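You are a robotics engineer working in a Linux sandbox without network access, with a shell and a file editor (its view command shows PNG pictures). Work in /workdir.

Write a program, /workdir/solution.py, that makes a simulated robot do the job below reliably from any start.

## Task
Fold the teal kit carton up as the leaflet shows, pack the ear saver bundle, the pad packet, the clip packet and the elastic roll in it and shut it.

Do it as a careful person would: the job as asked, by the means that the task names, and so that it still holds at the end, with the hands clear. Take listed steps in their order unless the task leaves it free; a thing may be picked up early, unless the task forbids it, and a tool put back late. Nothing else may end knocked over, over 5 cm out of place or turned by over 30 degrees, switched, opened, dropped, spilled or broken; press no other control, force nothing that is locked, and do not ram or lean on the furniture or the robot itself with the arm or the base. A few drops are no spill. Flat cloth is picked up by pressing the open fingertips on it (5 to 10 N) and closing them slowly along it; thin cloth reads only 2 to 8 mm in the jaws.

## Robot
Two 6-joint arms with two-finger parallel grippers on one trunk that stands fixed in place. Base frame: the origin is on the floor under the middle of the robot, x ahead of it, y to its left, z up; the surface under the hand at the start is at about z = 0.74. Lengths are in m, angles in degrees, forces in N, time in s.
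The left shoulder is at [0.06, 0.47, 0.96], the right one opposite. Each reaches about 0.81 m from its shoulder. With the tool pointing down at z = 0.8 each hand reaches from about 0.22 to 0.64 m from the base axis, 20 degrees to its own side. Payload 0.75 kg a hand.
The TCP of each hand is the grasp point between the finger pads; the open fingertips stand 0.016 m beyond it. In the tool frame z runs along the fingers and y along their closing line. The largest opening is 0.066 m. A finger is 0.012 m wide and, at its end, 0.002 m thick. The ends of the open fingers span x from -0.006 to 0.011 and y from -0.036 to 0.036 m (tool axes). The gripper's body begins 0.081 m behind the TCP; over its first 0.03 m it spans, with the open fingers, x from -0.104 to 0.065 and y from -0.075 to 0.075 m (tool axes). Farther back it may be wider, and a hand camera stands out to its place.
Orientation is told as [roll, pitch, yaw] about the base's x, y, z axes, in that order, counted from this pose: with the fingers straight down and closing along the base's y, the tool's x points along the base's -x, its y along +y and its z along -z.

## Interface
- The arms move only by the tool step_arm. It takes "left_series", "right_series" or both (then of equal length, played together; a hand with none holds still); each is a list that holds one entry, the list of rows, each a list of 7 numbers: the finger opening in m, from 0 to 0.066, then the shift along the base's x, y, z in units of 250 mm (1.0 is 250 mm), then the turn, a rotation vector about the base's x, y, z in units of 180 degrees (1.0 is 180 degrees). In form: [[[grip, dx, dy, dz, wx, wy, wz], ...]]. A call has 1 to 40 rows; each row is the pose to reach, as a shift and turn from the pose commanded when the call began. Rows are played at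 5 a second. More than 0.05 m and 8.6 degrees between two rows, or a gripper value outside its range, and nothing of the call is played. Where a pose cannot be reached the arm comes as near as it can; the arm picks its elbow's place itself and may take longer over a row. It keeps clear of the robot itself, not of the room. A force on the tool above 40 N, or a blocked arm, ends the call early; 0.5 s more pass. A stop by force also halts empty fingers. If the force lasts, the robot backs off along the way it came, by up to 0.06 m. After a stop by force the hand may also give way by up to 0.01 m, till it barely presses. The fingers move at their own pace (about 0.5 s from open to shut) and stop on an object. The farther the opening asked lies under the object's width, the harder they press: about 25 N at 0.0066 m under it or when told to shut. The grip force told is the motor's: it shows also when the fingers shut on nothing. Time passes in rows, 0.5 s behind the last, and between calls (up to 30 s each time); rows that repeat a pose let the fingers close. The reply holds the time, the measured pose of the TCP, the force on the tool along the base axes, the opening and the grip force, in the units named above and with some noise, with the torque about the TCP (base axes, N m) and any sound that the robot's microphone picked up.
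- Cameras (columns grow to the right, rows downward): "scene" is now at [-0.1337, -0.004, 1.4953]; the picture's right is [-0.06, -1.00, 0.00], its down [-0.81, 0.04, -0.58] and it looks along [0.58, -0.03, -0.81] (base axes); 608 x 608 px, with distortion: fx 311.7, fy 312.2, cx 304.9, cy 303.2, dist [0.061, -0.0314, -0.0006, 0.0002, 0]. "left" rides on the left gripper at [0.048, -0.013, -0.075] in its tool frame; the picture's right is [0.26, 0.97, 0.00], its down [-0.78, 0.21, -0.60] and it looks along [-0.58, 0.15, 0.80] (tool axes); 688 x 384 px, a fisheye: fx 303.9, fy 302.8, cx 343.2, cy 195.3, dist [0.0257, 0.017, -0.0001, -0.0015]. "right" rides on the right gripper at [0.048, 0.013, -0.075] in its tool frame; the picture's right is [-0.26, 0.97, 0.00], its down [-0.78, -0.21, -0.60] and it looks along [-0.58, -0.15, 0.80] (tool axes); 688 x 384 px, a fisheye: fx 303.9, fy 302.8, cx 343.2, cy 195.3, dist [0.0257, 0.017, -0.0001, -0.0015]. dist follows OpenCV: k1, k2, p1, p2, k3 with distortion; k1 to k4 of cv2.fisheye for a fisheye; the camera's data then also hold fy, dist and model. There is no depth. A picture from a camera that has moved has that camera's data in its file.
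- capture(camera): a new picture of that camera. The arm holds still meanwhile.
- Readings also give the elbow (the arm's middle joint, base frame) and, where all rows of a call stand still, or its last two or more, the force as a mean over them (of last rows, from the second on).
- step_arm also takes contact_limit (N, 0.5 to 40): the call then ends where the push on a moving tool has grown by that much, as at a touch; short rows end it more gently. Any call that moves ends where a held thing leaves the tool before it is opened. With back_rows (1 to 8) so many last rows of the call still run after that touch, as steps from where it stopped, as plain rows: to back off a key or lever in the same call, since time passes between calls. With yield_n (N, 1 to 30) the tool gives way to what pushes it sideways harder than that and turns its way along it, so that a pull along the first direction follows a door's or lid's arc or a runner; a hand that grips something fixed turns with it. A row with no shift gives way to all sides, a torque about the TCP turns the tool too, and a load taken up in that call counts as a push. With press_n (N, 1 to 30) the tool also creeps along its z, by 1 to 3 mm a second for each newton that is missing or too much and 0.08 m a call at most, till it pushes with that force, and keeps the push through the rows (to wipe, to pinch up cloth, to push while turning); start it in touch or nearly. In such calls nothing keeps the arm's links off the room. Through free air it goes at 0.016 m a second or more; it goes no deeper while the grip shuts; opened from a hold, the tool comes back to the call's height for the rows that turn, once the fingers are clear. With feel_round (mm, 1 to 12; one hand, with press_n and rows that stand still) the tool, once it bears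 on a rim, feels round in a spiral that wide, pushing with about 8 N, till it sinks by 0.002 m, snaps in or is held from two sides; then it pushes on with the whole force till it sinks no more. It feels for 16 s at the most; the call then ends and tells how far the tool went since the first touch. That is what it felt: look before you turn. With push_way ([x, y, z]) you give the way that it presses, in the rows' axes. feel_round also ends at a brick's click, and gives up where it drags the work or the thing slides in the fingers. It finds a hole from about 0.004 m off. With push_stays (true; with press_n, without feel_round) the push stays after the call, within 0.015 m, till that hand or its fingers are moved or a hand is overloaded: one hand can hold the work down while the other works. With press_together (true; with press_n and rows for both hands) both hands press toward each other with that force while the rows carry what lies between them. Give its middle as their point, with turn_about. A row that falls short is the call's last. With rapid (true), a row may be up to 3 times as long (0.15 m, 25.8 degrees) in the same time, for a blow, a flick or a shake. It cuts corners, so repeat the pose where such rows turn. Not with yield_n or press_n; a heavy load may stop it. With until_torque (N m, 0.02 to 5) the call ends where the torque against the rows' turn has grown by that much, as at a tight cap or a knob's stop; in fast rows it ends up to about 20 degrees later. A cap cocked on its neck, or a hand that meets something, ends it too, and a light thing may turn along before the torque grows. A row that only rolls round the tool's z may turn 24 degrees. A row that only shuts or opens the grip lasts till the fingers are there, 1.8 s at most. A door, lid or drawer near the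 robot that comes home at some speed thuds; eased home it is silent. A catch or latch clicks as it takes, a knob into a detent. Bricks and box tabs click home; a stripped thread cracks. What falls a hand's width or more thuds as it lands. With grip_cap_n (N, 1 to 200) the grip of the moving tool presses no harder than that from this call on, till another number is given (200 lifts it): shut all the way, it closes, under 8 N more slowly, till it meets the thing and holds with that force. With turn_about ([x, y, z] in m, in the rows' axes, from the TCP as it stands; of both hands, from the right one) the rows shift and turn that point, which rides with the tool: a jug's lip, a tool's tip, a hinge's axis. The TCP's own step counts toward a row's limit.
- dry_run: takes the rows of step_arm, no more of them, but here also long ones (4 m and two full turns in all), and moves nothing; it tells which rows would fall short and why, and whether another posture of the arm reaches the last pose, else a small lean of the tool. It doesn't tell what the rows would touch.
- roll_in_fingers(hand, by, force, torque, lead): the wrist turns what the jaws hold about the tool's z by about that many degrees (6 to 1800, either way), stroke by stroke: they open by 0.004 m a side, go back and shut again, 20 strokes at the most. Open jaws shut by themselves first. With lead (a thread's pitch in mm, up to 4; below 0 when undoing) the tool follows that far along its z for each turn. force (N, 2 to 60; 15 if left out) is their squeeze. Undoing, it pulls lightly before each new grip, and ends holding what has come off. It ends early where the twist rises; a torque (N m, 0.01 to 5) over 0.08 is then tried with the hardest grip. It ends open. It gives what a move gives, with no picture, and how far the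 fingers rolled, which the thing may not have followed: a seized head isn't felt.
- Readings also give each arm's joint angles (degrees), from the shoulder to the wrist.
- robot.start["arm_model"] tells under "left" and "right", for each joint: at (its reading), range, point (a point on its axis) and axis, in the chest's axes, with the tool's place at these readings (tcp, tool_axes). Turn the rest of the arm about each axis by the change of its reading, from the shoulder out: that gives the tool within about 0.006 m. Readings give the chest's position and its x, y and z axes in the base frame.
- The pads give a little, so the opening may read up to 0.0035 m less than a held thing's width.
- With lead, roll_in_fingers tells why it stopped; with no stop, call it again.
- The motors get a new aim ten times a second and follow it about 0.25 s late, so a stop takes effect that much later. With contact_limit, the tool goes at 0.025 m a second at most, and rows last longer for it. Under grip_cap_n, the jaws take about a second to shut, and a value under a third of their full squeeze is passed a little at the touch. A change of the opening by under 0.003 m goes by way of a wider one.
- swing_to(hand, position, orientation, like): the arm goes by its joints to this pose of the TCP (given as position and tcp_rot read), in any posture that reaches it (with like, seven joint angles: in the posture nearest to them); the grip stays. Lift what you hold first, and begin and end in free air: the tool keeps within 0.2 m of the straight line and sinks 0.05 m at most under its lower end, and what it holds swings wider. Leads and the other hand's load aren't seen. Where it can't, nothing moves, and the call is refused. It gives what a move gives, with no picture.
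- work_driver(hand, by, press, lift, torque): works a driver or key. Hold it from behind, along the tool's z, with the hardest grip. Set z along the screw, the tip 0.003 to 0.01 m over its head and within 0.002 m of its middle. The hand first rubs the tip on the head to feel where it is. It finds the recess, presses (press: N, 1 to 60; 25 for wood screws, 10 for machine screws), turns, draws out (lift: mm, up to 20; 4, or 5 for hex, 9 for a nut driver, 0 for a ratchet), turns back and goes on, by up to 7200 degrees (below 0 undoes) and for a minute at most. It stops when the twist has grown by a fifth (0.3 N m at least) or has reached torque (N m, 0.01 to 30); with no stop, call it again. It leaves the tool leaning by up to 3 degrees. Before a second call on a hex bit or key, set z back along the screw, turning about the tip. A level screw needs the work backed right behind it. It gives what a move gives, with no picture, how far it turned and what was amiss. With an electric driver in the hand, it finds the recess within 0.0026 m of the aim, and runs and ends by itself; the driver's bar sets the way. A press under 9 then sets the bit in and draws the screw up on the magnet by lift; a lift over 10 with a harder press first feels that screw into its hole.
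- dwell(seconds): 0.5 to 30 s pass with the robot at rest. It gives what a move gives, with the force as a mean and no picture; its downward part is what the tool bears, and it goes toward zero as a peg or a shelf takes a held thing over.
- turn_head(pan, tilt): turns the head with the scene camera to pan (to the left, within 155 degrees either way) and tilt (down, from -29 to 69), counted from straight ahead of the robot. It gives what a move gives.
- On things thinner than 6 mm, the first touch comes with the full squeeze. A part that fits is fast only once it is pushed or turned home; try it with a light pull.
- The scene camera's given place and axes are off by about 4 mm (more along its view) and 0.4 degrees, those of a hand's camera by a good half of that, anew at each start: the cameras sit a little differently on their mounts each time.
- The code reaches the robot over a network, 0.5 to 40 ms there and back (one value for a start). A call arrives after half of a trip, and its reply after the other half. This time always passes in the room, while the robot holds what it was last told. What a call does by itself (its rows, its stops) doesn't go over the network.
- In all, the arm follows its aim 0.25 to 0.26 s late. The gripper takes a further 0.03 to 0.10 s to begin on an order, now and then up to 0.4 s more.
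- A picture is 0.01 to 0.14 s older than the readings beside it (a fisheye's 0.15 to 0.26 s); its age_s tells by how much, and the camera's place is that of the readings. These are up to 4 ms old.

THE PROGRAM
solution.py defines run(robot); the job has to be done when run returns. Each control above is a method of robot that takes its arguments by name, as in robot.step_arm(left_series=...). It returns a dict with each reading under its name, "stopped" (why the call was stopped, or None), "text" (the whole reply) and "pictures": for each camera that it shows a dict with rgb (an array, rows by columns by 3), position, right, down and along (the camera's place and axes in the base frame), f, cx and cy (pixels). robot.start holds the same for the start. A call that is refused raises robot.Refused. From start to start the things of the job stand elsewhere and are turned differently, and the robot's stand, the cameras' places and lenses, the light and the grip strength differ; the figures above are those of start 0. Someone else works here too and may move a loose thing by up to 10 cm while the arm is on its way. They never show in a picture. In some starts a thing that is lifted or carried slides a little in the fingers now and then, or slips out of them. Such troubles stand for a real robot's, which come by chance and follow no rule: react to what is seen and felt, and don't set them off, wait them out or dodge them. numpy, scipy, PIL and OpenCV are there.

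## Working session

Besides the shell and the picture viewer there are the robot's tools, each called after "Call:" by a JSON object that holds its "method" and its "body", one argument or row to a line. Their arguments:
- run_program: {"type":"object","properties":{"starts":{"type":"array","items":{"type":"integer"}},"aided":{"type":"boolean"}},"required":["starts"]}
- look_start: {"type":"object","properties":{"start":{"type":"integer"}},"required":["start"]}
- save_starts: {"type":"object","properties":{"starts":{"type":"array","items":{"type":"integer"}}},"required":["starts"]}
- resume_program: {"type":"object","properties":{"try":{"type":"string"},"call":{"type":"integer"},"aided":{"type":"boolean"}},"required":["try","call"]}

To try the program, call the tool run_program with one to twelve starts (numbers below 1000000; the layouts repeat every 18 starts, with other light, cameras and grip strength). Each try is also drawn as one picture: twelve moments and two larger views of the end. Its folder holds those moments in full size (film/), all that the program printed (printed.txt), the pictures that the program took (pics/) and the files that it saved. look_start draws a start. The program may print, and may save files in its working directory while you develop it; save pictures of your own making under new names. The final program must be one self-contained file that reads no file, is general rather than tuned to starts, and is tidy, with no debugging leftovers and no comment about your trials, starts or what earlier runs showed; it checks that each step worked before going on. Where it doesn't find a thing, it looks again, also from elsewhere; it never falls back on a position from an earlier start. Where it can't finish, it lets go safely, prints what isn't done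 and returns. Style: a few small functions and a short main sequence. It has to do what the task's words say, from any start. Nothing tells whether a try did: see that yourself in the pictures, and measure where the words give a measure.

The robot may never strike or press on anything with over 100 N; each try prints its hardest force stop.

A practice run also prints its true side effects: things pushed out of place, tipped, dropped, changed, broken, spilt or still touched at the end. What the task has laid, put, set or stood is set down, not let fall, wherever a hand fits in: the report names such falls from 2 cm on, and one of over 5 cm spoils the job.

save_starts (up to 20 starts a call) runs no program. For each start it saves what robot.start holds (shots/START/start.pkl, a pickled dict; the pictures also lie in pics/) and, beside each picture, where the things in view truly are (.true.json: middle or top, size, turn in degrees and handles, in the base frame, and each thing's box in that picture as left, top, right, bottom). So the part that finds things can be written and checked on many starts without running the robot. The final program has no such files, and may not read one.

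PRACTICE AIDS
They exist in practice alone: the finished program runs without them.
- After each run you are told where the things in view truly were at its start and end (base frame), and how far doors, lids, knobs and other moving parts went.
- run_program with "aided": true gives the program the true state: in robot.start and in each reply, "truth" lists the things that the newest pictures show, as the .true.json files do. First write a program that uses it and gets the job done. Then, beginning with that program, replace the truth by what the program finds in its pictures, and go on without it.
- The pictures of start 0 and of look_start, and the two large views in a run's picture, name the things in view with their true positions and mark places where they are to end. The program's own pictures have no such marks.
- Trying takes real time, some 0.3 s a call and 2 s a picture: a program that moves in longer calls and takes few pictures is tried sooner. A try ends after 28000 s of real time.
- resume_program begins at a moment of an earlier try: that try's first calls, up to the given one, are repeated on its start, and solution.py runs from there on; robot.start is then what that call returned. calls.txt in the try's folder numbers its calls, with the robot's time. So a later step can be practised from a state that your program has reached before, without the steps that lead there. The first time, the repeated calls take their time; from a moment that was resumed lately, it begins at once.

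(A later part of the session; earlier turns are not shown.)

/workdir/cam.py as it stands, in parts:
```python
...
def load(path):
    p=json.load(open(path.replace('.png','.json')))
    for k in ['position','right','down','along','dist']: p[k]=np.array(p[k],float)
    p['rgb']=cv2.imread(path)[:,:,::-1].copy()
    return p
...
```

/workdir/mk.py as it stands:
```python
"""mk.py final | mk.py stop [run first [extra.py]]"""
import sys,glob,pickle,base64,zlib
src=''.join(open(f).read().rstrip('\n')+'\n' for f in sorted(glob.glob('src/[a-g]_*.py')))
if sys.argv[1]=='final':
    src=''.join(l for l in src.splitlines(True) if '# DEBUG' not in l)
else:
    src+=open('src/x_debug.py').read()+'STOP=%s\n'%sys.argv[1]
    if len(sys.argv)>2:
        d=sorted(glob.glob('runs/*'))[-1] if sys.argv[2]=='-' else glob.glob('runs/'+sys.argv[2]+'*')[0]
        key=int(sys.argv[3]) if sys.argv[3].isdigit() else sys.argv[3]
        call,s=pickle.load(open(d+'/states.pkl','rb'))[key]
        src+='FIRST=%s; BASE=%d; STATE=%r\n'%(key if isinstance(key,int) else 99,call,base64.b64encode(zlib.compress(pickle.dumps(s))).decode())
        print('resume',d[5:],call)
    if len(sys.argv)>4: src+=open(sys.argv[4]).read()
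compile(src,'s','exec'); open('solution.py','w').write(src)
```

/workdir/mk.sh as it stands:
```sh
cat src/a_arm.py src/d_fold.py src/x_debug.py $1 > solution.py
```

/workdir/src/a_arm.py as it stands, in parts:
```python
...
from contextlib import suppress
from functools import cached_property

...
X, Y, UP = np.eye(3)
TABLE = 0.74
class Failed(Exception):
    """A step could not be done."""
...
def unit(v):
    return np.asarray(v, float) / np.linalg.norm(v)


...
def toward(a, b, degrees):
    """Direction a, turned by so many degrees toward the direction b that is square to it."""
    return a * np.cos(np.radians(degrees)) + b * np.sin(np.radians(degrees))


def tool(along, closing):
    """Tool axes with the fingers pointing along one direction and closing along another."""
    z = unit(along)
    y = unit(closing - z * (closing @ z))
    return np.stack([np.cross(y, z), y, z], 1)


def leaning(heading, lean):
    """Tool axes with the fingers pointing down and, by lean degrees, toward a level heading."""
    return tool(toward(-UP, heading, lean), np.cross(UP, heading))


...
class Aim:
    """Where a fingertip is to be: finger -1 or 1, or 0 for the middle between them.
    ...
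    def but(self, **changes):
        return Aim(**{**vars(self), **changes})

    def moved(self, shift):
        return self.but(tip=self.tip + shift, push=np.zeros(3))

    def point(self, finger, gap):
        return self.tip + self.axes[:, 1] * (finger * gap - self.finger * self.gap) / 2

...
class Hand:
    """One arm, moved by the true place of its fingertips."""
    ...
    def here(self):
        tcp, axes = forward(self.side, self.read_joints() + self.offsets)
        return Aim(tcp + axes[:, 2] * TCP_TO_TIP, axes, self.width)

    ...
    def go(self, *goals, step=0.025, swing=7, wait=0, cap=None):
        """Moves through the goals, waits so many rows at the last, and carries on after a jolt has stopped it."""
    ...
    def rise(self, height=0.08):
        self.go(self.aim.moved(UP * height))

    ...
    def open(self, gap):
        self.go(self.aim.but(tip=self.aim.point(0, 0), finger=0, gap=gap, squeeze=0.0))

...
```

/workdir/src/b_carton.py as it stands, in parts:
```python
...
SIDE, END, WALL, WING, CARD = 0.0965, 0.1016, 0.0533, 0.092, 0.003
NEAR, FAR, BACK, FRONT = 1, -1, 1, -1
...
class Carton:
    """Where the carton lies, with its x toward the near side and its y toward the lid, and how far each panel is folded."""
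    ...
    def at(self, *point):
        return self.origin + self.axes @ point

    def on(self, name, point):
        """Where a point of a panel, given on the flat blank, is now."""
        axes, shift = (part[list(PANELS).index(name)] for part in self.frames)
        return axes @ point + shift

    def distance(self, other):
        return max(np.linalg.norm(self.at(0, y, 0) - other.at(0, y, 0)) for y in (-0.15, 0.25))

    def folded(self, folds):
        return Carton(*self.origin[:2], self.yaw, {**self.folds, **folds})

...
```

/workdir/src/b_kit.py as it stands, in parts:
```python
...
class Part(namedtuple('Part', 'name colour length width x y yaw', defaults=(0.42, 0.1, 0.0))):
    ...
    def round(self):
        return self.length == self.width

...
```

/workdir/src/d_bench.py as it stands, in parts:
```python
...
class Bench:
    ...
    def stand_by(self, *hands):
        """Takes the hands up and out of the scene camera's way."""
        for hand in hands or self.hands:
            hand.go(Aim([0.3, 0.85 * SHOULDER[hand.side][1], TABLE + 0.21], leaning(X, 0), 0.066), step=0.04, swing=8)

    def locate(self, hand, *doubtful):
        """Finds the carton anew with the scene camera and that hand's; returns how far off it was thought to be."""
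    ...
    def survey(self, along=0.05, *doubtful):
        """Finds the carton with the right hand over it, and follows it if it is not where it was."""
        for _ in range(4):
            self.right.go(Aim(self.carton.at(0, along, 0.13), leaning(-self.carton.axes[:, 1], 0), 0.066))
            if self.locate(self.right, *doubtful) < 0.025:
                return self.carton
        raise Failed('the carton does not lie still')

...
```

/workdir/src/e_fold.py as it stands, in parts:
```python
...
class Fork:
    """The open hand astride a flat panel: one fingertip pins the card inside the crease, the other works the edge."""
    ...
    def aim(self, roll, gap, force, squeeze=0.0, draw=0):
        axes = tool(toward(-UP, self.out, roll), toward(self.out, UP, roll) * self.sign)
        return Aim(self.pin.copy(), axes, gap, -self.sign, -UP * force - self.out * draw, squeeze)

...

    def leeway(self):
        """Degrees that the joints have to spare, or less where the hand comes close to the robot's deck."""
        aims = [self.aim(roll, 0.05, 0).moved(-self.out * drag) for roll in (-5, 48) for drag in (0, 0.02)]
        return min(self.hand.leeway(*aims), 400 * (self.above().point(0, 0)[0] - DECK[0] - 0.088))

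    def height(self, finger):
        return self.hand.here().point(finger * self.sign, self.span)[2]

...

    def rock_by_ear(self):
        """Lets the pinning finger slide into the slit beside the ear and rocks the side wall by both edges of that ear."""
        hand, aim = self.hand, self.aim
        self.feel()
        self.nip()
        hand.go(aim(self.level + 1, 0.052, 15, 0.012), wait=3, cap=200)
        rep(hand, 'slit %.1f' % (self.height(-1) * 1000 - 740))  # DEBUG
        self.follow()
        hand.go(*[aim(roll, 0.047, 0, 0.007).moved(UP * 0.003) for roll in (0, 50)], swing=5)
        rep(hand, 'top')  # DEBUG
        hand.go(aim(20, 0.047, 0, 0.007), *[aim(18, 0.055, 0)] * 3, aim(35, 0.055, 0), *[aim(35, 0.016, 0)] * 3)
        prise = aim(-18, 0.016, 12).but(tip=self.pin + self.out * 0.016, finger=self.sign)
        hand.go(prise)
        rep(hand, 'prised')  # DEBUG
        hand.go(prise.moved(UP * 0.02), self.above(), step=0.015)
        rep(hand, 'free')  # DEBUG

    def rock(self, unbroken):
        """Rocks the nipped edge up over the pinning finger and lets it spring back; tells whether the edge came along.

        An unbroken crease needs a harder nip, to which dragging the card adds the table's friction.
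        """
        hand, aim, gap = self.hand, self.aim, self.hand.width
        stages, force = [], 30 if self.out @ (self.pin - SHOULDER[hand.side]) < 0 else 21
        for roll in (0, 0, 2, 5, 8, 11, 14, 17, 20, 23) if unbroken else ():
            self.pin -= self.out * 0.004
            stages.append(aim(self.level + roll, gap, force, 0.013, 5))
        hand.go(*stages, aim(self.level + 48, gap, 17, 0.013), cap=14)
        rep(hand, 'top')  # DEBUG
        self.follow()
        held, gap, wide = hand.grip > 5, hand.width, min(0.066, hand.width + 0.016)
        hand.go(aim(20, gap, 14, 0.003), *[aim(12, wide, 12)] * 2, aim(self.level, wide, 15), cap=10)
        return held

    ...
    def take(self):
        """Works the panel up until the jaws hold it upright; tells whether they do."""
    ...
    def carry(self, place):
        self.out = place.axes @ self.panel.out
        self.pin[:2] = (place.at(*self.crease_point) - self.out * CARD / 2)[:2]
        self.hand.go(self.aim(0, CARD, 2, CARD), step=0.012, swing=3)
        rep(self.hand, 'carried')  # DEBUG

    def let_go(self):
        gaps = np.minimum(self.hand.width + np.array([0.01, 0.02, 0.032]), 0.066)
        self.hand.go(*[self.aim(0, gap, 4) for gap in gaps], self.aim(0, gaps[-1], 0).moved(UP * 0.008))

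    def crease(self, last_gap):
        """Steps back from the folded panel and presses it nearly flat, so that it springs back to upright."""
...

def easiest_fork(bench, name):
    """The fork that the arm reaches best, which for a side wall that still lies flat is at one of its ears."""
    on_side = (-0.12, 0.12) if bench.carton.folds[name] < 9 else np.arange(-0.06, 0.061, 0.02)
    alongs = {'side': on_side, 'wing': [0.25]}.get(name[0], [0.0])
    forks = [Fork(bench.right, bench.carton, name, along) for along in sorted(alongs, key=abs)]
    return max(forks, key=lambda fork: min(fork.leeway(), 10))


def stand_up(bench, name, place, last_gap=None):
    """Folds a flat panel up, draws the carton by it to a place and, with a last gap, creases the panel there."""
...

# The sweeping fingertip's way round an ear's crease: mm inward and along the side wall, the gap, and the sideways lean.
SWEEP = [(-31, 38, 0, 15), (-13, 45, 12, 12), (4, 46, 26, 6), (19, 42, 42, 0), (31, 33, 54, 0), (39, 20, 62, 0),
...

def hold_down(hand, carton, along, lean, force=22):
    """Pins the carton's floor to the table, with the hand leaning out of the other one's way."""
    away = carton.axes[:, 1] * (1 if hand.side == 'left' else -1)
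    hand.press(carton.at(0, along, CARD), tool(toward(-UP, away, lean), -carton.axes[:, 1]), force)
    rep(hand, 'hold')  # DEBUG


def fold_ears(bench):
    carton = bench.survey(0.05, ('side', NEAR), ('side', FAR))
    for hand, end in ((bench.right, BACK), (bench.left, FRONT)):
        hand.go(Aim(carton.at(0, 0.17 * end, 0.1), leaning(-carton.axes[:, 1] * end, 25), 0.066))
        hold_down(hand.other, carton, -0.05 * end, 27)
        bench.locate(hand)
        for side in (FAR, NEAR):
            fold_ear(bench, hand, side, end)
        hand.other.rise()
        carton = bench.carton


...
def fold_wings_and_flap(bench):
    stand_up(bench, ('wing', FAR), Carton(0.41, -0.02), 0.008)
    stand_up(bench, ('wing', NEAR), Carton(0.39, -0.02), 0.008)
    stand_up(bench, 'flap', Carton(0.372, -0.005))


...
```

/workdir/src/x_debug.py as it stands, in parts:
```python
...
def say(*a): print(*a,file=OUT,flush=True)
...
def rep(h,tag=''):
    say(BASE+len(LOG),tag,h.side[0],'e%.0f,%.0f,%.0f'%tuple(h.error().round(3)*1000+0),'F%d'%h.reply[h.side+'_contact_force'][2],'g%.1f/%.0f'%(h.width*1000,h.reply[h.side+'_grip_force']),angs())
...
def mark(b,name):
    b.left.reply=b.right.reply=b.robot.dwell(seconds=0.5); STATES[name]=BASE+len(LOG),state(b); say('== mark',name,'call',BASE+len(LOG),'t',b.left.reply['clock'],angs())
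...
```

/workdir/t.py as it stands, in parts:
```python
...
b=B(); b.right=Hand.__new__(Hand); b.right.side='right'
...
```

```bash
cd /workdir; cp src/e_fold.py old/e_fold_v4.py; python3 - <<'E'
import re
s=open('src/e_fold.py').read()
a=s.index("    def rock_by_ear(self):"); b=s.index("    def rock(self, unbroken):")
s=s[:a]+s[b:]
a=s.index("    def leeway(self):"); b=s.index("    def height(self, finger):")
s=s[:a]+s[b:]
a=s.index("def easiest_fork("); b=s.index("# The sweeping fingertip")
s=s[:a]+'''def stand_up(bench, name, along, place, last_gap=None):
    """Folds a panel up, draws the carton by it to a place and, with a last gap, creases the panel there."""
    for _ in range(10):
        above = Fork(bench.right, bench.carton, name, along).above()
        bench.right.go(above)
        bench.locate(bench.right, name)
        fork = Fork(bench.right, bench.carton, name, along)
        if np.linalg.norm(fork.above().tip - above.tip) > 0.025:
            continue
        held = fork.take()
        if held:
            fork.carry(place)
            bench.carton = place.folded({**bench.carton.folds, name: 90 if last_gap else 70})
        fork.let_go()
        if held and last_gap:
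            fork.crease(last_gap)
        bench.right.go(bench.right.aim.moved(UP * (fork.perch[2] - TABLE + 0.07)), step=0.015)
        rep(bench.right, 'rest')  # DEBUG
        if held:
            return
    raise Failed('a panel would not come up')


def slide(bench, place, within=0.014):
    """Draws the carton over the table, with the fingertips on its floor, until it lies at the place."""
    for _ in range(6):
        carton = bench.survey(0.03)
        if carton.distance(place) < within:
            return carton
        start, goal = (Aim(c.at(0, 0.03, CARD), leaning(-c.axes[:, 1], 0), 0.066, push=-UP * 12) for c in (carton, place))
        bench.right.go(start.moved(UP * 0.006))
        bench.right.go(start, step=0.003)
        bench.right.go(goal.but(push=goal.push + unit(goal.tip - start.tip) * 4), step=0.012, swing=3)
        rep(bench.right, 'slid')  # DEBUG
        bench.right.rise(0.02)
    raise Failed('the carton would not slide')


def break_crease(bench, side):
    """Bends a flat side wall up by both edges of its ear, with one finger in the slit beside that."""
    hand = bench.right

    def at_ear(angle, roll, gap, outside=0.0, down=0, draw=0):
        carton = bench.carton.folded({('side', side): angle, ('ear', side, BACK): 0})
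        out, tip = carton.axes[:, 0] * side, carton.on(('side', side), np.array([(0.148 + outside) * side, 0.118, -CARD / 2]))
        return Aim(tip, tool(toward(-UP, out, angle + roll), toward(out, UP, angle + roll) * side), gap, side, -UP * down - out * draw)

    for gap in GAPS:
        hand.go(at_ear(0, -7, gap, 0.009).moved(UP * 0.075))
        bench.locate(hand)
        hand.go(at_ear(0, -7, gap, 0.009).moved(UP * 0.008), step=0.015)
        hand.go(at_ear(0, -7, gap, 0.009, 4), at_ear(0, -7, gap, -0.003, 4, 3), step=0.002)
        rep(hand, 'edge')  # DEBUG
        hand.go(at_ear(0, 0, gap, -0.003, 10, 3), swing=2)
        rep(hand, 'slit %.1f %.1f' % (gap * 1000, hand.here().point(-side, gap)[2] * 1000 - 740))  # DEBUG
        hand.go(at_ear(0, 0, gap, 0, 8).but(squeeze=0.01), wait=2, cap=200)
        held = hand.width > 0.045 and hand.grip > 20
        rep(hand, 'grip')  # DEBUG
        if held and not TEST:
            hand.go(*[at_ear(angle, 0, gap).but(squeeze=0.01) for angle in (15, 30, 45, 52, 52)], swing=5)
            rep(hand, 'top')  # DEBUG
            hand.go(*[at_ear(angle, 0, gap).but(squeeze=0.01) for angle in (35, 18)])
        hand.go(hand.aim.but(squeeze=0.0))
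        hand.go(hand.aim.moved(-hand.aim.axes[:, 2] * 0.02), step=0.005)
        hand.rise(0.05)
        rep(hand, 'free')  # DEBUG
        if held and not TEST:
            bench.carton = bench.carton.folded({('side', side): 17})
            return
    raise Failed('a side wall would not bend')


GAPS = (0.048, 0.0487, 0.0474, 0.048, 0.0493)
TEST = False


def fold_sides(bench):
    hold_down(bench.left, slide(bench, Carton(0.425, -0.15, 176)), -0.085, 35)
    for side in (FAR, NEAR):
        break_crease(bench, side)
    bench.left.rise()
    bench.stand_by(bench.left)
    stand_up(bench, ('side', NEAR), 0.0, Carton(0.378, -0.16, 178), 0.02)
    stand_up(bench, ('side', FAR), 0.02, Carton(0.388, -0.12), 0.02)


'''+s[b:]
s=s.replace("stand_up(bench, ('wing', FAR), Carton","stand_up(bench, ('wing', FAR), 0.25, Carton").replace("stand_up(bench, ('wing', NEAR), Carton","stand_up(bench, ('wing', NEAR), 0.25, Carton").replace("stand_up(bench, 'flap', Carton","stand_up(bench, 'flap', 0.0, Carton")
open('src/e_fold.py','w').write(s)
E
cat t.py; cat > ex.py <<'E'
def EXTRA(b):
    global GAPS, TEST
    hold_down(b.left, slide(b, Carton(0.425, -0.15, 176)), -0.085, 35)
    mark(b,'held')
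    TEST=True; GAPS=(0.0465,0.047,0.0475,0.048,0.0485,0.049,0.0495)
    for side in (FAR,NEAR):
        try: break_crease(b,side)
        except Failed as e: say(e)
E
python3 mk.py 3 054 3 ex.py
python3 - <<'E'
import sys; sys.path.insert(0,'/workdir')
import glob
src=''.join(open(f).read()+'\n' for f in sorted(glob.glob('/workdir/src/[a-d]_*.py')))+open('/workdir/old/e_fold_v4.py').read()
exec(src)
class H:
    side='right'
    leeway=Hand.leeway
for name,c in ((('side',1),Carton(0.425,-0.15,176)),(('side',-1),Carton(0.378,-0.16,178))):
    print([ (round(a,2),round(Fork(H(),c,name,a).leeway())) for a in np.arange(-0.06,0.061,0.02)])
E
```

```text
import glob,numpy as np
src=''.join(open(f).read() for f in sorted(glob.glob('src/[a-g]_*.py')))
exec(''.join(l for l in src.splitlines(True) if '# DEBUG' not in l))
L=[(.444,-.228,170),(.325,-.341,161),(.467,-.305,160),(.389,-.296,169),(.319,-.191,176),(.374,-.347,174),(.304,-.138,181),(.392,-.112,157),(.487,-.317,185),(.416,-.192,147),(.315,-.141,184),(.391,-.295,188),(.493,-.318,175),(.419,-.347,159),(.41,-.268,211),(.357,-.235,206),(.319,-.16,172),(.311,-.159,170),(.378,-.16,178),(.41,-.13,173),(.425,-.15,176)]
class B: pass
b=B(); b.right=Hand.__new__(Hand); b.right.side='right'
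for i,l in enumerate(L):
    o=[]
    for s in (NEAR,FAR):
      for a in (0,17):
        b.carton=Carton(*l,{('side',s):a}); f=easiest_fork(b,('side',s)); o.append('%.0f@%.2f x%.3f'%(f.leeway(),f.crease_point[1],f.pin[0])+(' p%.0f'%b.right.leeway(f.aim(-18,.016,0).moved(f.out*.02)) if a==0 else ' |'))
    print(i,*o)
resume 054_start108 59
[(np.float64(-0.06), -2), (np.float64(-0.04), 2), (np.float64(-0.02), 5), (np.float64(0.0), 8), (np.float64(0.02), 10), (np.float64(0.04), 10), (np.float64(0.06), 9)]
[(np.float64(-0.06), 3), (np.float64(-0.04), 7), (np.float64(-0.02), 10), (np.float64(0.0), 12), (np.float64(0.02), 15), (np.float64(0.04), 17), (np.float64(0.06), 18)]
```

Call:
{"method": "resume_program", "body": {
  "try": "054_start108",
  "call": 59,
  "aided": true
}}

```text
start 108: the program ran to its end; ended at 377 s after 199 calls; force stops 1, the hardest at 40 N; side effects: kit box is still touched; picture: runs/071_start108/film.png
truly, at the start (base frame, m): teal kit carton middle [0.444, -0.228, 0.741], turned 170.0 degrees; ear saver bundle middle [0.297, 0.033, 0.75], turned 141.0 degrees; teal kit carton inside top [0.444, -0.23, 0.743], turned 170.0 degrees; pad packet middle [0.518, 0.07, 0.751], turned 31.0 degrees; clip packet middle [0.508, 0.167, 0.751], turned -26.0 degrees; elastic roll middle [0.254, 0.193, 0.75], turned -111.0 degrees; wide pad middle [0.245, 0.28, 0.749], turned -85.0 degrees; shield visor middle [0.499, 0.39, 0.82], turned -93.0 degrees; chin guard middle [0.391, 0.39, 0.747], turned -88.0 degrees; wide pad middle [0.245, 0.35, 0.749], turned -88.0 degrees; teal kit carton inner wall middle [0.478, -0.044, 0.741], turned to 0.0 degrees (shut 90.0, open 0.0); teal kit carton right side middle [0.323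, -0.206, 0.741], turned to 0.0 degrees (shut 90.0, open 0.0); teal kit carton right front ear middle [0.346, -0.081, 0.741], turned to -0.0 degrees (shut 90.0, open 0.0); teal kit carton wall top middle [0.472, -0.073, 0.741], turned to -0.0 degrees (shut 90.0, open 0.0); temple pad middle [0.3, 0.415, 0.749], turned -86.0 degrees; teal kit carton front wall middle [0.467, -0.102, 0.741], turned to -0.0 degrees (shut 90.0, open 0.0)
truly, at the end (base frame, m): teal kit carton middle [0.427, -0.147, 0.742], turned 170.0 degrees; ear saver bundle middle [0.31, 0.185, 0.75], turned 91.0 degrees; teal kit carton inside top [0.427, -0.149, 0.743], turned 170.0 degrees; pad packet middle [0.443, 0.189, 0.751], turned -90.0 degrees; clip packet middle [0.508, 0.167, 0.751], turned -26.0 degrees; elastic roll middle [0.254, 0.193, 0.75], turned -111.0 degrees; teal kit carton front wall middle [0.449, -0.02, 0.742], turned to 0.4 degrees (shut 90.0, open 0.0); teal kit carton wall top middle [0.454, 0.009, 0.742], turned to -0.0 degrees (shut 90.0, open 0.0); teal kit carton right back ear middle [0.285, -0.252, 0.743], turned to 3.1 degrees (shut 90.0, open 0.0); teal kit carton inner wall middle [0.459, 0.038, 0.742], turned to -0.0 degrees (shut 90.0, open 0.0); teal kit carton right front ear middle [0.328, 0.0, 0.742], turned to 1.0 degrees (shut 90.0, open 0.0); teal kit carton left front ear middle [0.57, -0.042, 0.742], turned to 0.9 degrees (shut 90.0, open 0.0); teal kit carton right side middle [0.306, -0.126, 0.742], turned to 0.6 degrees (shut 90.0, open 0.0); teal kit carton back wall middle [0.406, -0.273, 0.742], turned to -0.1 degrees (shut 90.0, open 0.0); teal kit carton left side middle [0.549, -0.168, 0.742], turned to 0.2 degrees (shut 90.0, open 0.0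); teal kit carton right lid wing middle [0.273, -0.379, 0.742], turned to 0.2 degrees (shut 90.0, open 0.0)
truly, parts that move: teal kit carton inner wall turns from 90 (shut) to 0 (open) degrees: 0 at the start, 0 to 0 on the way, -0 at the end; teal kit carton right side turns from 90 (shut) to 0 (open) degrees: 0 at the start, -0.2 to 2 on the way, 0.6 at the end; teal kit carton right front ear turns from 90 (shut) to 0 (open) degrees: -0 at the start, -0 to 2.1 on the way, 1 at the end; teal kit carton wall top turns from 90 (shut) to 0 (open) degrees: -0 at the start, -0 to -0 on the way, -0 at the end; teal kit carton front wall turns from 90 (shut) to 0 (open) degrees: -0 at the start, -0 to 2.7 on the way, 0.4 at the end; teal kit carton right lid wing turns from 90 (shut) to 0 (open) degrees: 0 at the start, 0 to 0.2 on the way, 0.2 at the end; teal kit carton right back ear turns from 90 (shut) to 0 (open) degrees: 0 at the start, -0.3 to 17.5 on the way, 3.1 at the end; teal kit carton back wall turns from 90 (shut) to 0 (open) degrees: -0 at the start, -2.7 to 0.6 on the way, -0.1 at the end
```

```bash
cd /workdir; cat $(ls -d runs/*|tail -1)/out.txt
```

```text
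64 see 438,-231/168.9 err -6,-3/-1.1
67 slid r e-1,-2,0 F9 g65.8/0 C434,-155,741/172/0
71 see 428,-158/170.9 err -5,-4/-1.1
74 see 427,-157/170.9 err -6,-3/-1.1
77 slid r e0,-1,0 F7 g65.8/0 C434,-149,741/172/0
81 see 428,-150/171.6 err -5,-2/-0.4
84 slid r e-2,-2,0 F8 g66.0/0 C432,-148,741/172/0
88 see 426,-150/171.8 err -5,-2/-1.2
91 slid r e1,-2,0 F10 g66.0/1 C433,-146,741/173/0
95 see 428,-149/172.3 err -5,-2/-0.7
97 hold l e0,2,0 F17 g0.0/0 
== mark held call 98 t 142.8 
101 see 427,-150/172.4 err -6,-4/-0.6
103 edge r e-2,-2,0 F1 g47.6/2 C431,-146,741/172/0
104 slit 46.5 -0.4 r e-2,-2,0 F6 g47.3/6 
105 grip r e-4,-1,-1 F7 g46.3/30 
108 free r e1,0,-2 F-1 g46.3/0 
111 see 427,-150/172.0 err -4,-4/-1.0
113 edge r e0,-2,0 F0 g46.8/2 
114 slit 47.0 -0.5 r e-2,-3,-1 F6 g47.3/3 
115 grip r e-4,-2,0 F6 g46.3/30 
118 free r e0,1,-1 F-1 g47.1/0 
121 see 426,-150/171.8 err -5,-4/-1.2
123 edge r e0,-2,0 F0 g47.6/2 
124 slit 47.5 -0.6 r e-1,-2,-1 F3 g47.6/1 
125 grip r e-4,-2,-1 F7 g46.3/29 
128 free r e1,0,-1 F-2 g47.8/0 
131 see 425,-150/171.4 err -5,-4/-0.6
133 edge r e0,-1,0 F0 g48.6/2 
134 slit 48.0 -0.4 r e-3,-3,-1 F5 g48.1/2 lbe=2 C428,-146,741/171/0
135 grip r e-4,-2,-1 F7 g46.3/27 
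138 free r e0,0,-1 F-2 g47.8/0 
141 see 424,-150/170.6 err -5,-4/-0.4
143 edge r e0,-2,0 F0 g48.6/2 
144 slit 48.5 -0.5 r e-2,-3,-1 F7 g48.1/1 
145 grip r e-4,-2,-1 F7 g46.3/27 
148 free r e0,0,-1 F-1 g48.6/0 
151 see 422,-150/169.9 err -5,-4/-1.1
153 edge r e-1,-2,0 F0 g49.1/2 C426,-146,741/170/0
154 slit 49.0 2.1 r e-1,-2,2 F8 g49.4/2 ls=3 lbe=4 
155 grip r e-3,-2,-1 F6 g46.3/33 ls=0 lbe=-0 
158 free r e-1,-1,-1 F-1 g49.4/0 
161 see 421,-150/169.2 err -5,-4/-0.8
163 edge r e-1,-2,0 F0 g49.9/2 
164 slit 49.5 2.2 r e-1,-2,2 F10 g49.9/2 lbe=3 
165 grip r e-4,-2,-1 F6 g46.3/33 lbe=-0 C424,-146,741/169/0
168 free r e0,0,-1 F-2 g49.4/0 
a side wall would not bend
171 see 420,-150/168.5 err -4,-4/-0.5
STOP 7 row 5 (row 5: the arm would meet the robot's body; short by 0.003 m and 0.0 degr
STOP 14 row 4 (row 4: the arm would meet the robot's body; short by 0.004 m and 0.0 degr
181 edge r e-3,0,1 F7 g47.3/3 
182 slit 46.5 0.2 r e-2,0,1 F8 g47.1/3 
183 grip r e1,0,1 F7 g46.3/30 
STOP 5 stopped in row 5 (right hand): the held thing left the tool; the commanded pose 
190 free r e0,0,-1 F-7 g46.3/0 
193 see 420,-151/168.4 err -5,-4/-0.6
STOP 14 row 5 (row 5: the arm would meet the robot's body; short by 0.004 m and 0.0 degr
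199 edge r e-3,-1,1 F10 g47.6/4 C425,-148,741/169/0
200 slit 47.0 0.0 r e-2,-1,0 F9 g47.1/3 
201 grip r e1,-2,0 F1 g46.3/30 
204 free r e0,0,-1 F-1 g46.8/0 rbe=2 
207 see 420,-150/168.5 err -5,-3/-0.5
209 edge r e-4,-1,0 F6 g47.6/3 
210 slit 47.5 -0.0 r e-3,-1,0 F8 g47.3/2 
211 grip r e0,-2,0 F7 g46.3/30 
214 free r e1,0,-1 F-2 g47.1/0 C425,-146,742/169/0
217 see 420,-150/168.6 err -5,-4/-0.4
219 edge r e-3,0,1 F7 g48.4/4 
220 slit 48.0 -0.0 r e-3,0,0 F9 g47.6/1 
221 grip r e1,-1,0 F2 g46.3/29 
224 free r e0,-1,-1 F-2 g48.1/0 rbe=4 
227 see 420,-150/168.7 err -5,-4/-0.3
229 edge r e-3,0,1 F7 g49.1/4 
230 slit 48.5 0.1 r e-2,-1,0 F8 g48.4/1 
231 grip r e1,-1,0 F2 g46.3/27 
234 free r e-1,-1,-1 F-4 g48.4/0 
237 see 421,-150/169.0 err -5,-4/-1.0
STOP 14 stopped in row 14 (right hand): the force on the tool passed its limit at 40 N (
243 edge r e-6,-1,0 F24 g51.2/6 
244 slit 49.0 -0.0 r e-4,-1,0 F14 g48.1/0 
245 grip r e-1,-1,0 F8 g46.3/32 
248 free r e0,0,-1 F-2 g49.4/0 
251 see 422,-150/169.1 err -4,-4/-0.9
253 edge r e-2,-2,0 F3 g49.9/2 C427,-146,741/170/0
254 slit 49.5 2.6 r e-2,-1,3 F19 g49.9/2 rbe=5 rs=2 
255 grip r e1,-2,1 F7 g46.3/32 rbe=3 
258 free r e0,0,-1 F-1 g49.4/0 
a side wall would not bend
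```

```bash
cd /workdir; python3 - <<'E'
s=open('src/e_fold.py').read()
a=s.index("def hold_down("); b=s.index("def fold_ears(")
hold=s[a:b]; s=s[:a]+s[b:]
a=s.index("def slide("); b=s.index("# The sweeping fingertip")
s=s[:a]+hold+'''def draw(bench, along, place, within):
    """Draws a point of the flat blank's middle line to where it is at that place, with the right fingertips on it."""
    hand = bench.right
    for _ in range(6):
        carton = bench.survey(max(0.03, along - 0.06))
        way = place.at(0, along, 0) - carton.at(0, along, 0)
        if np.linalg.norm(way) < within:
            return
        hold_down(hand, carton, along, 20 * (along < 0), 12)
        hand.go(hand.aim.but(tip=hand.aim.tip + way, push=hand.aim.push + unit(way) * 4), step=0.012)
        rep(hand, 'slid')  # DEBUG
        hand.rise(0.02)
    raise Failed('the blank would not slide')


def at_ear(carton, side, angle, roll=0, outside=0, down=0, squeeze=0.0):
    """The right hand across a back ear, with its outer fingertip so many mm outside the edge and the side wall at that angle."""
    out, raised = carton.axes[:, 0] * side, carton.folded({('side', side): angle, ('ear', side, BACK): 0})
    tip = raised.on(('side', side), np.array([(0.148 + outside / 1000) * side, 0.118, -CARD / 2]))
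    return Aim(tip, tool(toward(-UP, out, angle + roll), toward(out, UP, angle + roll) * side), 0.0482, side, -UP * down, squeeze)


def break_crease(bench, side):
    """Bends a flat side wall up by both edges of its ear, with one finger in the slit beside that."""
    hand = bench.right
    for _ in range(5):
        hand.go(at_ear(bench.carton, side, 0, -6, 7).moved(UP * 0.075))
        bench.locate(hand)
        aim = partial(at_ear, bench.carton, side)
        hand.go(aim(0, -6, 7).moved(UP * 0.008), step=0.015)
        hand.go(aim(0, -6, 7, 4), aim(0, -6, -4, 4), aim(0, 0, -4, 10), step=0.002, swing=2)
        hand.go(aim(0, 0, 0, 8, 0.01), wait=2, cap=200)
        held = hand.width > 0.045 and hand.grip > 15
        rep(hand, 'grip')  # DEBUG
        if held:
            hand.go(*[aim(angle, squeeze=0.01) for angle in (15, 30, 45, 52, 52, 52, 35, 18)], swing=5)
        hand.go(hand.aim.but(squeeze=0.0))
        hand.go(hand.aim.moved(-hand.aim.axes[:, 2] * 0.02), hand.aim.moved(UP * 0.07), step=0.008)
        rep(hand, 'free')  # DEBUG
        if held:
            bench.carton = bench.carton.folded({('side', side): 17})
            return
    raise Failed('a side wall would not bend')


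def fold_sides(bench):
    place = Carton(0.42, -0.15)
    draw(bench, -0.085, place, 0.01)
    hold_down(bench.left, bench.carton, -0.085, 35)
    draw(bench, 0.2, place, 0.016)
    for side in (FAR, NEAR):
        break_crease(bench, side)
    bench.left.rise()
    bench.stand_by(bench.left)
    stand_up(bench, ('side', NEAR), 0.02, Carton(0.378, -0.16, 178), 0.02)
    stand_up(bench, ('side', FAR), 0.02, Carton(0.388, -0.12), 0.02)


'''+s[b:]
open('src/e_fold.py','w').write(s)
s=open('src/a_arm.py').read().replace("import cached_property","import cached_property, partial"); open('src/a_arm.py','w').write(s)
import json,glob
for k in range(18):
    for f in glob.glob('shots/%d/pics/*scene*.true.json'%k):
        T=json.load(open(f)); T=T if isinstance(T,list) else T.get('things',T)
        print(k,[(t['name'],t.get('centre'),t.get('size'),t.get('yaw')) for t in T if 'leaf' in t['name'] or 'card' in t['name']][:1])
E
python3 mk.py 5 054 3
```

```text
0 []
1 [('leaflet', [0.692, -0.392, 0.873], [0.42, 0.193, 0.265], -82.0)]
2 []
3 [('leaflet', [0.668, -0.303, 0.873], [0.42, 0.193, 0.265], -104.0)]
4 []
5 [('leaflet', [0.732, -0.428, 0.873], [0.42, 0.193, 0.265], -98.0)]
6 []
7 []
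8 []
9 []
10 []
11 [('leaflet', [0.66, -0.273, 0.873], [0.42, 0.193, 0.265], -92.0)]
12 []
13 []
14 []
15 []
16 []
17 []
resume 054_start108 59
```

Call:
{"method": "resume_program", "body": {
  "try": "054_start108",
  "call": 59,
  "aided": true
}}

```text
start 108: the program ran to its end; ended at 227 s after 79 calls; force stops 0; side effects: kit box is still touched; picture: runs/072_start108/film.png
truly, at the start (base frame, m): teal kit carton middle [0.444, -0.228, 0.741], turned 170.0 degrees; ear saver bundle middle [0.297, 0.033, 0.75], turned 141.0 degrees; teal kit carton inside top [0.444, -0.23, 0.743], turned 170.0 degrees; pad packet middle [0.518, 0.07, 0.751], turned 31.0 degrees; clip packet middle [0.508, 0.167, 0.751], turned -26.0 degrees; elastic roll middle [0.254, 0.193, 0.75], turned -111.0 degrees; wide pad middle [0.245, 0.28, 0.749], turned -85.0 degrees; shield visor middle [0.499, 0.39, 0.82], turned -93.0 degrees; chin guard middle [0.391, 0.39, 0.747], turned -88.0 degrees; wide pad middle [0.245, 0.35, 0.749], turned -88.0 degrees; teal kit carton inner wall middle [0.478, -0.044, 0.741], turned to 0.0 degrees (shut 90.0, open 0.0); teal kit carton right side middle [0.323, -0.206, 0.741], turned to 0.0 degrees (shut 90.0, open 0.0); teal kit carton right front ear middle [0.346, -0.081, 0.741], turned to -0.0 degrees (shut 90.0, open 0.0); teal kit carton wall top middle [0.472, -0.073, 0.741], turned to -0.0 degrees (shut 90.0, open 0.0); temple pad middle [0.3, 0.415, 0.749], turned -86.0 degrees; teal kit carton front wall middle [0.467, -0.102, 0.741], turned to -0.0 degrees (shut 90.0, open 0.0)
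truly, at the end (base frame, m): teal kit carton middle [0.422, -0.146, 0.741], turned 179.0 degrees; ear saver bundle middle [0.31, 0.185, 0.75], turned 91.0 degrees; teal kit carton inside top [0.422, -0.148, 0.743], turned 179.0 degrees; pad packet middle [0.443, 0.189, 0.751], turned -90.0 degrees; clip packet middle [0.508, 0.167, 0.751], turned -26.0 degrees; elastic roll middle [0.254, 0.193, 0.75], turned -111.0 degrees; teal kit carton front wall middle [0.424, -0.018, 0.742], turned to 0.4 degrees (shut 90.0, open 0.0); teal kit carton wall top middle [0.424, 0.012, 0.742], turned to -0.0 degrees (shut 90.0, open 0.0); teal kit carton right back ear middle [0.297, -0.272, 0.742], turned to -0.0 degrees (shut 90.0, open 0.0); teal kit carton inner wall middle [0.424, 0.041, 0.742], turned to -0.0 degrees (shut 90.0, open 0.0); teal kit carton left front ear middle [0.545, -0.02, 0.749], turned to 0.2 degrees (shut 90.0, open 0.0); teal kit carton right front ear middle [0.301, -0.017, 0.742], turned to 0.4 degrees (shut 90.0, open 0.0); teal kit carton right side middle [0.299, -0.145, 0.741], turned to 0.0 degrees (shut 90.0, open 0.0); teal kit carton back wall middle [0.42, -0.274, 0.741], turned to -0.0 degrees (shut 90.0, open 0.0); teal kit carton left side middle [0.544, -0.148, 0.749], turned to 17.1 degrees (shut 90.0, open 0.0); teal kit carton right lid wing middle [0.306, -0.399, 0.742], turned to 0.3 degrees (shut 90.0, open 0.0)
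truly, parts that move: teal kit carton inner wall turns from 90 (shut) to 0 (open) degrees: 0 at the start, 0 to 0 on the way, -0 at the end; teal kit carton right side turns from 90 (shut) to 0 (open) degrees: 0 at the start, -0.1 to 0.2 on the way, 0 at the end; teal kit carton right front ear turns from 90 (shut) to 0 (open) degrees: -0 at the start, -0 to 0.5 on the way, 0.4 at the end; teal kit carton wall top turns from 90 (shut) to 0 (open) degrees: -0 at the start, -0 to -0 on the way, -0 at the end; teal kit carton front wall turns from 90 (shut) to 0 (open) degrees: -0 at the start, -0 to 0.5 on the way, 0.4 at the end; teal kit carton right lid wing turns from 90 (shut) to 0 (open) degrees: 0 at the start, 0 to 0.3 on the way, 0.3 at the end; teal kit carton right back ear turns from 90 (shut) to 0 (open) degrees: 0 at the start, -0.1 to 0.2 on the way, -0 at the end; teal kit carton back wall turns from 90 (shut) to 0 (open) degrees: -0 at the start, -0.7 to 0.1 on the way, -0 at the end
```

```bash
cd /workdir; cat $(ls -d runs/*|tail -1)/out.txt
```

```text
64 see 438,-231/168.9 err -6,-3/-1.1
66 hold r e0,-1,0 F8 g0.0/26 C445,-228,741/170/0
67 slid r e0,-1,1 F8 g0.0/26 C416,-148,741/173/0
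71 see 408,-152/173.0 err -5,-4/-1.0
74 see 408,-151/173.0 err -5,-3/-1.0
76 hold l e2,2,0 F15 g0.0/26 C413,-148,741/174/0
79 see 408,-152/173.1 err -5,-4/-0.9
81 hold r e-2,-1,-1 F8 g0.0/26 
82 slid r e-3,0,-1 F10 g0.0/25 C422,-146,741/178/0
86 see 418,-151/177.6 err -4,-5/-0.4
89 see 417,-150/177.7 err -5,-4/-0.3
92 see 417,-150/177.6 err -5,-4/-0.4
95 grip r e-3,-2,0 F8 g46.3/27 C420,-146,742/178/0
98 free r e0,0,-1 F-2 g47.8/0 ls=17 C422,-147,741/179/0
101 see 418,-150/178.2 err -4,-3/-0.8
104 grip r e0,-1,3 F11 g38.0/0 
106 free r e0,-1,-1 F-1 g48.1/0 
109 see 417,-150/178.3 err -5,-4/-0.7
112 grip r e0,0,2 F15 g38.5/1 
114 free r e0,-1,-1 F-2 g48.1/0 
117 see 417,-150/178.4 err -5,-4/-0.6
120 grip r e1,-1,3 F12 g38.0/0 
122 free r e0,0,-1 F-1 g48.1/0 
125 see 417,-150/178.7 err -5,-4/-0.3
128 grip r e0,0,3 F12 g38.5/1 
130 free r e0,-1,-1 F-4 g48.1/0 
133 see 417,-150/178.7 err -5,-4/-0.3
136 grip r e0,0,3 F12 g38.7/0 
138 free r e0,-1,0 F-1 g48.4/0 
FAILED a side wall would not bend
```

```bash
cd /workdir; cat lg.py; python3 lg.py - 42 47; ls runs/072_start108/pics | tail -20
```

```text
import pickle,sys,glob
d=sorted(glob.glob('runs/*'))[-1] if len(sys.argv)<2 or sys.argv[1]=='-' else glob.glob('runs/'+sys.argv[1]+'*')[0]
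a,b=(int(sys.argv[2]),int(sys.argv[3])) if len(sys.argv)>3 else (1,999)
s,L=pickle.load(open(d+'/log.pkl','rb'))
for i,(n,k,r) in enumerate(L,1):
    if n!='capture' and a<=i<=b:
        print(i,n,r['clock'],{a:r[a] for a in r if not a.startswith(('left','right','chest','head','clock','text','truth','pictures','stop'))},' '.join('%s=%.1f'%(''.join(w[0] for w in t['name'].split()[3:]),t['now']) for t in sorted(r.get('truth',[]),key=lambda t:t['name']) if 'now' in t))
43 step_arm 161.5 {} bw=0.0 fw=0.4 iw=-0.0 lfe=0.2 ls=17.0 rbe=0.2 rfe=0.5 rlw=0.3 rs=0.2 wt=0.0
44 step_arm 165.4 {} bw=0.0 fw=0.4 iw=-0.0 lfe=0.2 ls=17.0 rbe=-0.1 rfe=0.4 rlw=0.3 rs=0.2 wt=0.0
45 step_arm 167.0 {} bw=0.0 fw=0.4 iw=-0.0 lfe=0.2 ls=17.0 rbe=-0.0 rfe=0.4 rlw=0.3 rs=-0.0 wt=0.0
46 step_arm 168.3 {} bw=0.0 fw=0.4 iw=-0.0 lfe=0.2 ls=17.0 rbe=-0.0 rfe=0.4 rlw=0.3 rs=-0.0 wt=0.0
47 step_arm 171.2 {} bw=0.0 fw=0.4 iw=-0.0 lfe=0.2 ls=17.0 rbe=-0.0 rfe=0.4 rlw=0.3 rs=0.0 wt=0.0
126_scene.json
126_scene.png
127_right.json
127_right.png
135_scene.json
135_scene.png
136_right.json
136_right.png
144_scene.json
144_scene.png
145_right.json
145_right.png
153_scene.json
153_scene.png
154_right.json
154_right.png
162_scene.json
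162_scene.png
163_right.json
163_right.png
```

```bash
cd /workdir; cat > tp.py <<'E'
"""tp.py run side a b : fingertips in the true carton frame"""
import pickle,sys,glob
src=''.join(open(f).read() for f in sorted(glob.glob('src/[a-b]_*.py'))); exec(''.join(l for l in src.splitlines(True) if '# DEBUG' not in l))
d=sorted(glob.glob('runs/*'))[-1] if sys.argv[1]=='-' else glob.glob('runs/'+sys.argv[1]+'*')[0]
s,L=pickle.load(open(d+'/log.pkl','rb')); st=pickle.load(open(d+'/states.pkl','rb'))['end']
h=Hand.__new__(Hand); h.side=sys.argv[2]; h.offsets=st['off'][h.side=='right']; c=None
for i,(n,k,r) in enumerate(L,1):
    if 'belief' in r: c=Carton(*r['belief'][0][1])
    if n!='capture' and n!='dry_run' and int(sys.argv[3])<=i<=int(sys.argv[4]):
        h.reply=r; a=h.here()
        print(i,n,*[((a.point(f,h.width)-c.origin)@c.axes*1000).round(1) for f in(-1,1)],r[h.side+'_contact_force'],h.width)
E
python3 tp.py - right 34 47
```

```text
Traceback (most recent call last):
  File "/workdir/tp.py", line 6, in <module>
    h=Hand.__new__(Hand); h.side=sys.argv[2]; h.offsets=st['off'][h.side=='right']; c=None
                                                        ~~^^^^^^^
TypeError: tuple indices must be integers or slices, not str
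```

View /workdir/runs/072_start108/pics/163_right.png

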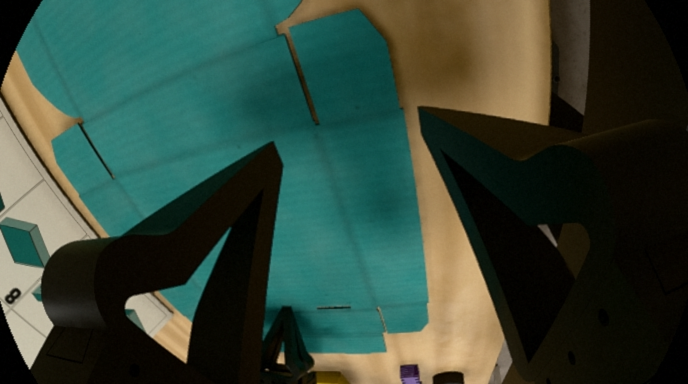

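```bash
cd /workdir; sed -i "s/\['end'\]$/['end'][1]/" tp.py; python3 tp.py - right 34 47
```

```text
34 step_arm [-154.5  118.4    9. ] [-106.7  118.3   14.2] [-8.1, -4.2, -1.1] 0.0481
35 step_arm [-144.5  120.    -0.3] [-96.4 119.9  -0.4] [4.1, -0.2, 4.3] 0.0481
36 step_arm [-143.7  120.1   -0.5] [-97.4 120.    0. ] [2.6, 1.4, 8.0] 0.0463
37 step_arm [-143.7  116.9   15. ] [-99.6 117.    0.9] [-4.5, -0.5, -1.3] 0.0463
38 step_arm [-146.2  116.4   17.9] [-100.6  116.6    2.8] [3.7, 2.9, -0.9] 0.0481
39 step_arm [-146.1  117.7   85. ] [-100.7  117.8   70.2] [0.7, 0.6, -2.7] 0.0478
40 step_arm [106.3 118.   80.4] [153.9 117.9  75.5] [6.6, 5.3, 0.1] 0.0478
43 step_arm [106.5 117.8  14. ] [154.1 117.7   9. ] [2.8, 3.0, -0.2] 0.0478
44 step_arm [102.9 118.6   2.5] [149.2 118.8   2.9] [-12.7, -5.1, 18.7] 0.0463
45 step_arm [104.5 118.4   2.8] [142.5 118.5   2.8] [-2.2, -3.4, 11.1] 0.038
46 step_arm [ 99.1 118.2   3. ] [146.7 118.4   2.9] [-0.3, -2.3, 7.8] 0.0476
47 step_arm [100.  118.6  69. ] [148.1 118.5  69.1] [2.0, 0.9, -1.8] 0.0481
```

```bash
cd /workdir; python3 - <<'E'
s=open('src/e_fold.py').read()
s=s.replace('''    for _ in range(5):
        hand.go(at_ear(bench.carton, side, 0, -6, 7).moved(UP * 0.075))''','''    for outside in (11, 11, 14, 17, 20):
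        hand.go(at_ear(bench.carton, side, 0, -6, outside).moved(UP * 0.075))''')
s=s.replace('''        hand.go(aim(0, -6, 7).moved(UP * 0.008), step=0.015)
        hand.go(aim(0, -6, 7, 4), aim(0, -6, -4, 4), aim(0, 0, -4, 10), step=0.002, swing=2)
''','''        hand.go(aim(0, -6, outside).moved(UP * 0.008), step=0.015)
        for stage in (aim(0, -6, outside, 6), aim(0, -6, -4, 5), aim(0, 0, -4, 10)):
            hand.go(stage, step=0.002, swing=2)
''')
s=s.replace("place = Carton(0.42, -0.15)","place = Carton(0.422, -0.15)")
open('src/e_fold.py','w').write(s)
E
python3 mk.py 5 054 3
```

```text
resume 054_start108 59
```

Call:
{"method": "resume_program", "body": {
  "try": "054_start108",
  "call": 59,
  "aided": true
}}

```text
start 108: the program ran to its end; ended at 300 s after 131 calls; force stops 9, the hardest at 40 N; side effects: kit box is still touched; picture: runs/073_start108/film.png
truly, at the start (base frame, m): teal kit carton middle [0.444, -0.228, 0.741], turned 170.0 degrees; ear saver bundle middle [0.297, 0.033, 0.75], turned 141.0 degrees; teal kit carton inside top [0.444, -0.23, 0.743], turned 170.0 degrees; pad packet middle [0.518, 0.07, 0.751], turned 31.0 degrees; clip packet middle [0.508, 0.167, 0.751], turned -26.0 degrees; elastic roll middle [0.254, 0.193, 0.75], turned -111.0 degrees; wide pad middle [0.245, 0.28, 0.749], turned -85.0 degrees; shield visor middle [0.499, 0.39, 0.82], turned -93.0 degrees; chin guard middle [0.391, 0.39, 0.747], turned -88.0 degrees; wide pad middle [0.245, 0.35, 0.749], turned -88.0 degrees; teal kit carton inner wall middle [0.478, -0.044, 0.741], turned to 0.0 degrees (shut 90.0, open 0.0); teal kit carton right side middle [0.323, -0.206, 0.741], turned to 0.0 degrees (shut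 90.0, open 0.0); teal kit carton right front ear middle [0.346, -0.081, 0.741], turned to -0.0 degrees (shut 90.0, open 0.0); teal kit carton wall top middle [0.472, -0.073, 0.741], turned to -0.0 degrees (shut 90.0, open 0.0); temple pad middle [0.3, 0.415, 0.749], turned -86.0 degrees; teal kit carton front wall middle [0.467, -0.102, 0.741], turned to -0.0 degrees (shut 90.0, open 0.0)
truly, at the end (base frame, m): teal kit carton middle [0.426, -0.148, 0.741], turned 180.0 degrees; ear saver bundle middle [0.31, 0.185, 0.75], turned 91.0 degrees; teal kit carton inside top [0.426, -0.15, 0.743], turned 180.0 degrees; pad packet middle [0.443, 0.189, 0.751], turned -90.0 degrees; clip packet middle [0.508, 0.167, 0.751], turned -26.0 degrees; elastic roll middle [0.254, 0.193, 0.75], turned -111.0 degrees; teal kit carton front wall middle [0.427, -0.02, 0.742], turned to 0.4 degrees (shut 90.0, open 0.0); teal kit carton wall top middle [0.427, 0.01, 0.742], turned to -0.0 degrees (shut 90.0, open 0.0); teal kit carton right back ear middle [0.302, -0.275, 0.742], turned to 0.1 degrees (shut 90.0, open 0.0); teal kit carton inner wall middle [0.427, 0.04, 0.742], turned to -0.0 degrees (shut 90.0, open 0.0); teal kit carton left front ear middle [0.549, -0.021, 0.75], turned to 0.2 degrees (shut 90.0, open 0.0); teal kit carton right front ear middle [0.304, -0.02, 0.742], turned to 0.6 degrees (shut 90.0, open 0.0); teal kit carton right side middle [0.303, -0.147, 0.741], turned to 0.0 degrees (shut 90.0, open 0.0); teal kit carton back wall middle [0.425, -0.276, 0.742], turned to 0.0 degrees (shut 90.0, open 0.0); teal kit carton left side middle [0.548, -0.149, 0.749], turned to 17.4 degrees (shut 90.0, open 0.0); teal kit carton right lid wing middle [0.311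, -0.402, 0.742], turned to 0.2 degrees (shut 90.0, open 0.0)
truly, parts that move: teal kit carton inner wall turns from 90 (shut) to 0 (open) degrees: 0 at the start, 0 to 0 on the way, -0 at the end; teal kit carton right side turns from 90 (shut) to 0 (open) degrees: 0 at the start, -0.1 to 0.2 on the way, 0 at the end; teal kit carton right front ear turns from 90 (shut) to 0 (open) degrees: -0 at the start, -0 to 0.7 on the way, 0.6 at the end; teal kit carton wall top turns from 90 (shut) to 0 (open) degrees: -0 at the start, -0 to -0 on the way, -0 at the end; teal kit carton front wall turns from 90 (shut) to 0 (open) degrees: -0 at the start, -0 to 0.7 on the way, 0.4 at the end; teal kit carton right lid wing turns from 90 (shut) to 0 (open) degrees: 0 at the start, 0 to 0.3 on the way, 0.2 at the end; teal kit carton right back ear turns from 90 (shut) to 0 (open) degrees: 0 at the start, -0.1 to 0.3 on the way, 0.1 at the end; teal kit carton back wall turns from 90 (shut) to 0 (open) degrees: -0 at the start, -1.1 to 0.1 on the way, 0 at the end
```

```bash
cd /workdir; cat $(ls -d runs/*|tail -1)/out.txt
```

```text
64 see 438,-231/168.9 err -6,-3/-1.1
66 hold r e-1,-1,0 F7 g0.0/25 C444,-228,741/170/0
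67 slid r e0,-1,0 F15 g0.0/26 C418,-149,741/173/0
71 see 411,-152/172.8 err -5,-4/-1.2
74 see 411,-151/172.8 err -5,-3/-1.2
76 hold l e1,2,0 F15 g0.0/26 C416,-148,741/174/0
79 see 410,-153/172.8 err -6,-5/-1.2
81 hold r e-3,-1,-1 F13 g0.0/26 
STOP 6 stopped in row 4 (right hand): the force on the tool passed its limit at 40 N (t
86 slid r e-2,-1,-1 F7 g0.0/0 C422,-147,741/177/0
90 see 418,-151/176.5 err -4,-4/-0.5
92 hold r e-3,-1,-1 F8 g0.0/26 
93 slid r e-4,-1,-1 F11 g0.0/26 C426,-147,741/179/0
97 see 421,-150/178.4 err -5,-3/-0.6
100 see 421,-151/178.4 err -5,-4/-0.6
105 grip r e-3,-3,-1 F5 g46.3/27 C424,-147,742/179/0
108 free r e0,1,-1 F0 g47.6/0 ls=17 C426,-147,741/179/0
111 see 421,-150/178.9 err -5,-3/-0.1
STOP 10 stopped in row 10 (right hand): the force on the tool passed its limit at 40 N (
120 grip r e0,-1,3 F18 g37.4/0 
122 free r e0,0,-1 F-1 g48.4/0 
125 see 421,-151/178.6 err -5,-4/-0.4
130 grip r e0,0,3 F12 g38.0/0 
132 free r e0,0,0 F-3 g47.8/0 
135 see 421,-151/178.9 err -5,-4/-1.1
STOP 12 stopped in row 10 (right hand): the force on the tool passed its limit at 40 N (
144 grip r e0,0,3 F12 g38.5/0 
146 free r e0,0,-1 F-1 g48.4/0 
149 see 421,-151/179.0 err -5,-4/-1.0
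STOP 13 stopped in row 8 (right hand): the force on the tool passed its limit at 40 N (t
STOP 13 stopped in row 10 (right hand): the force on the tool passed its limit at 40 N (
STOP 12 stopped in row 10 (right hand): the force on the tool passed its limit at 40 N (
STOP 6 stopped in row 3 (right hand): the force on the tool passed its limit at 40 N (t
170 grip r e0,-2,3 F17 g37.4/0 
172 free r e0,-1,0 F-4 g48.4/0 
175 see 422,-151/179.2 err -4,-4/-0.8
STOP 14 stopped in row 8 (right hand): the force on the tool passed its limit at 40 N (t
STOP 14 stopped in row 10 (right hand): the force on the tool passed its limit at 40 N (
188 grip r e0,-1,3 F12 g38.5/0 
190 free r e0,-1,-1 F-2 g48.1/0 
FAILED a side wall would not bend
```

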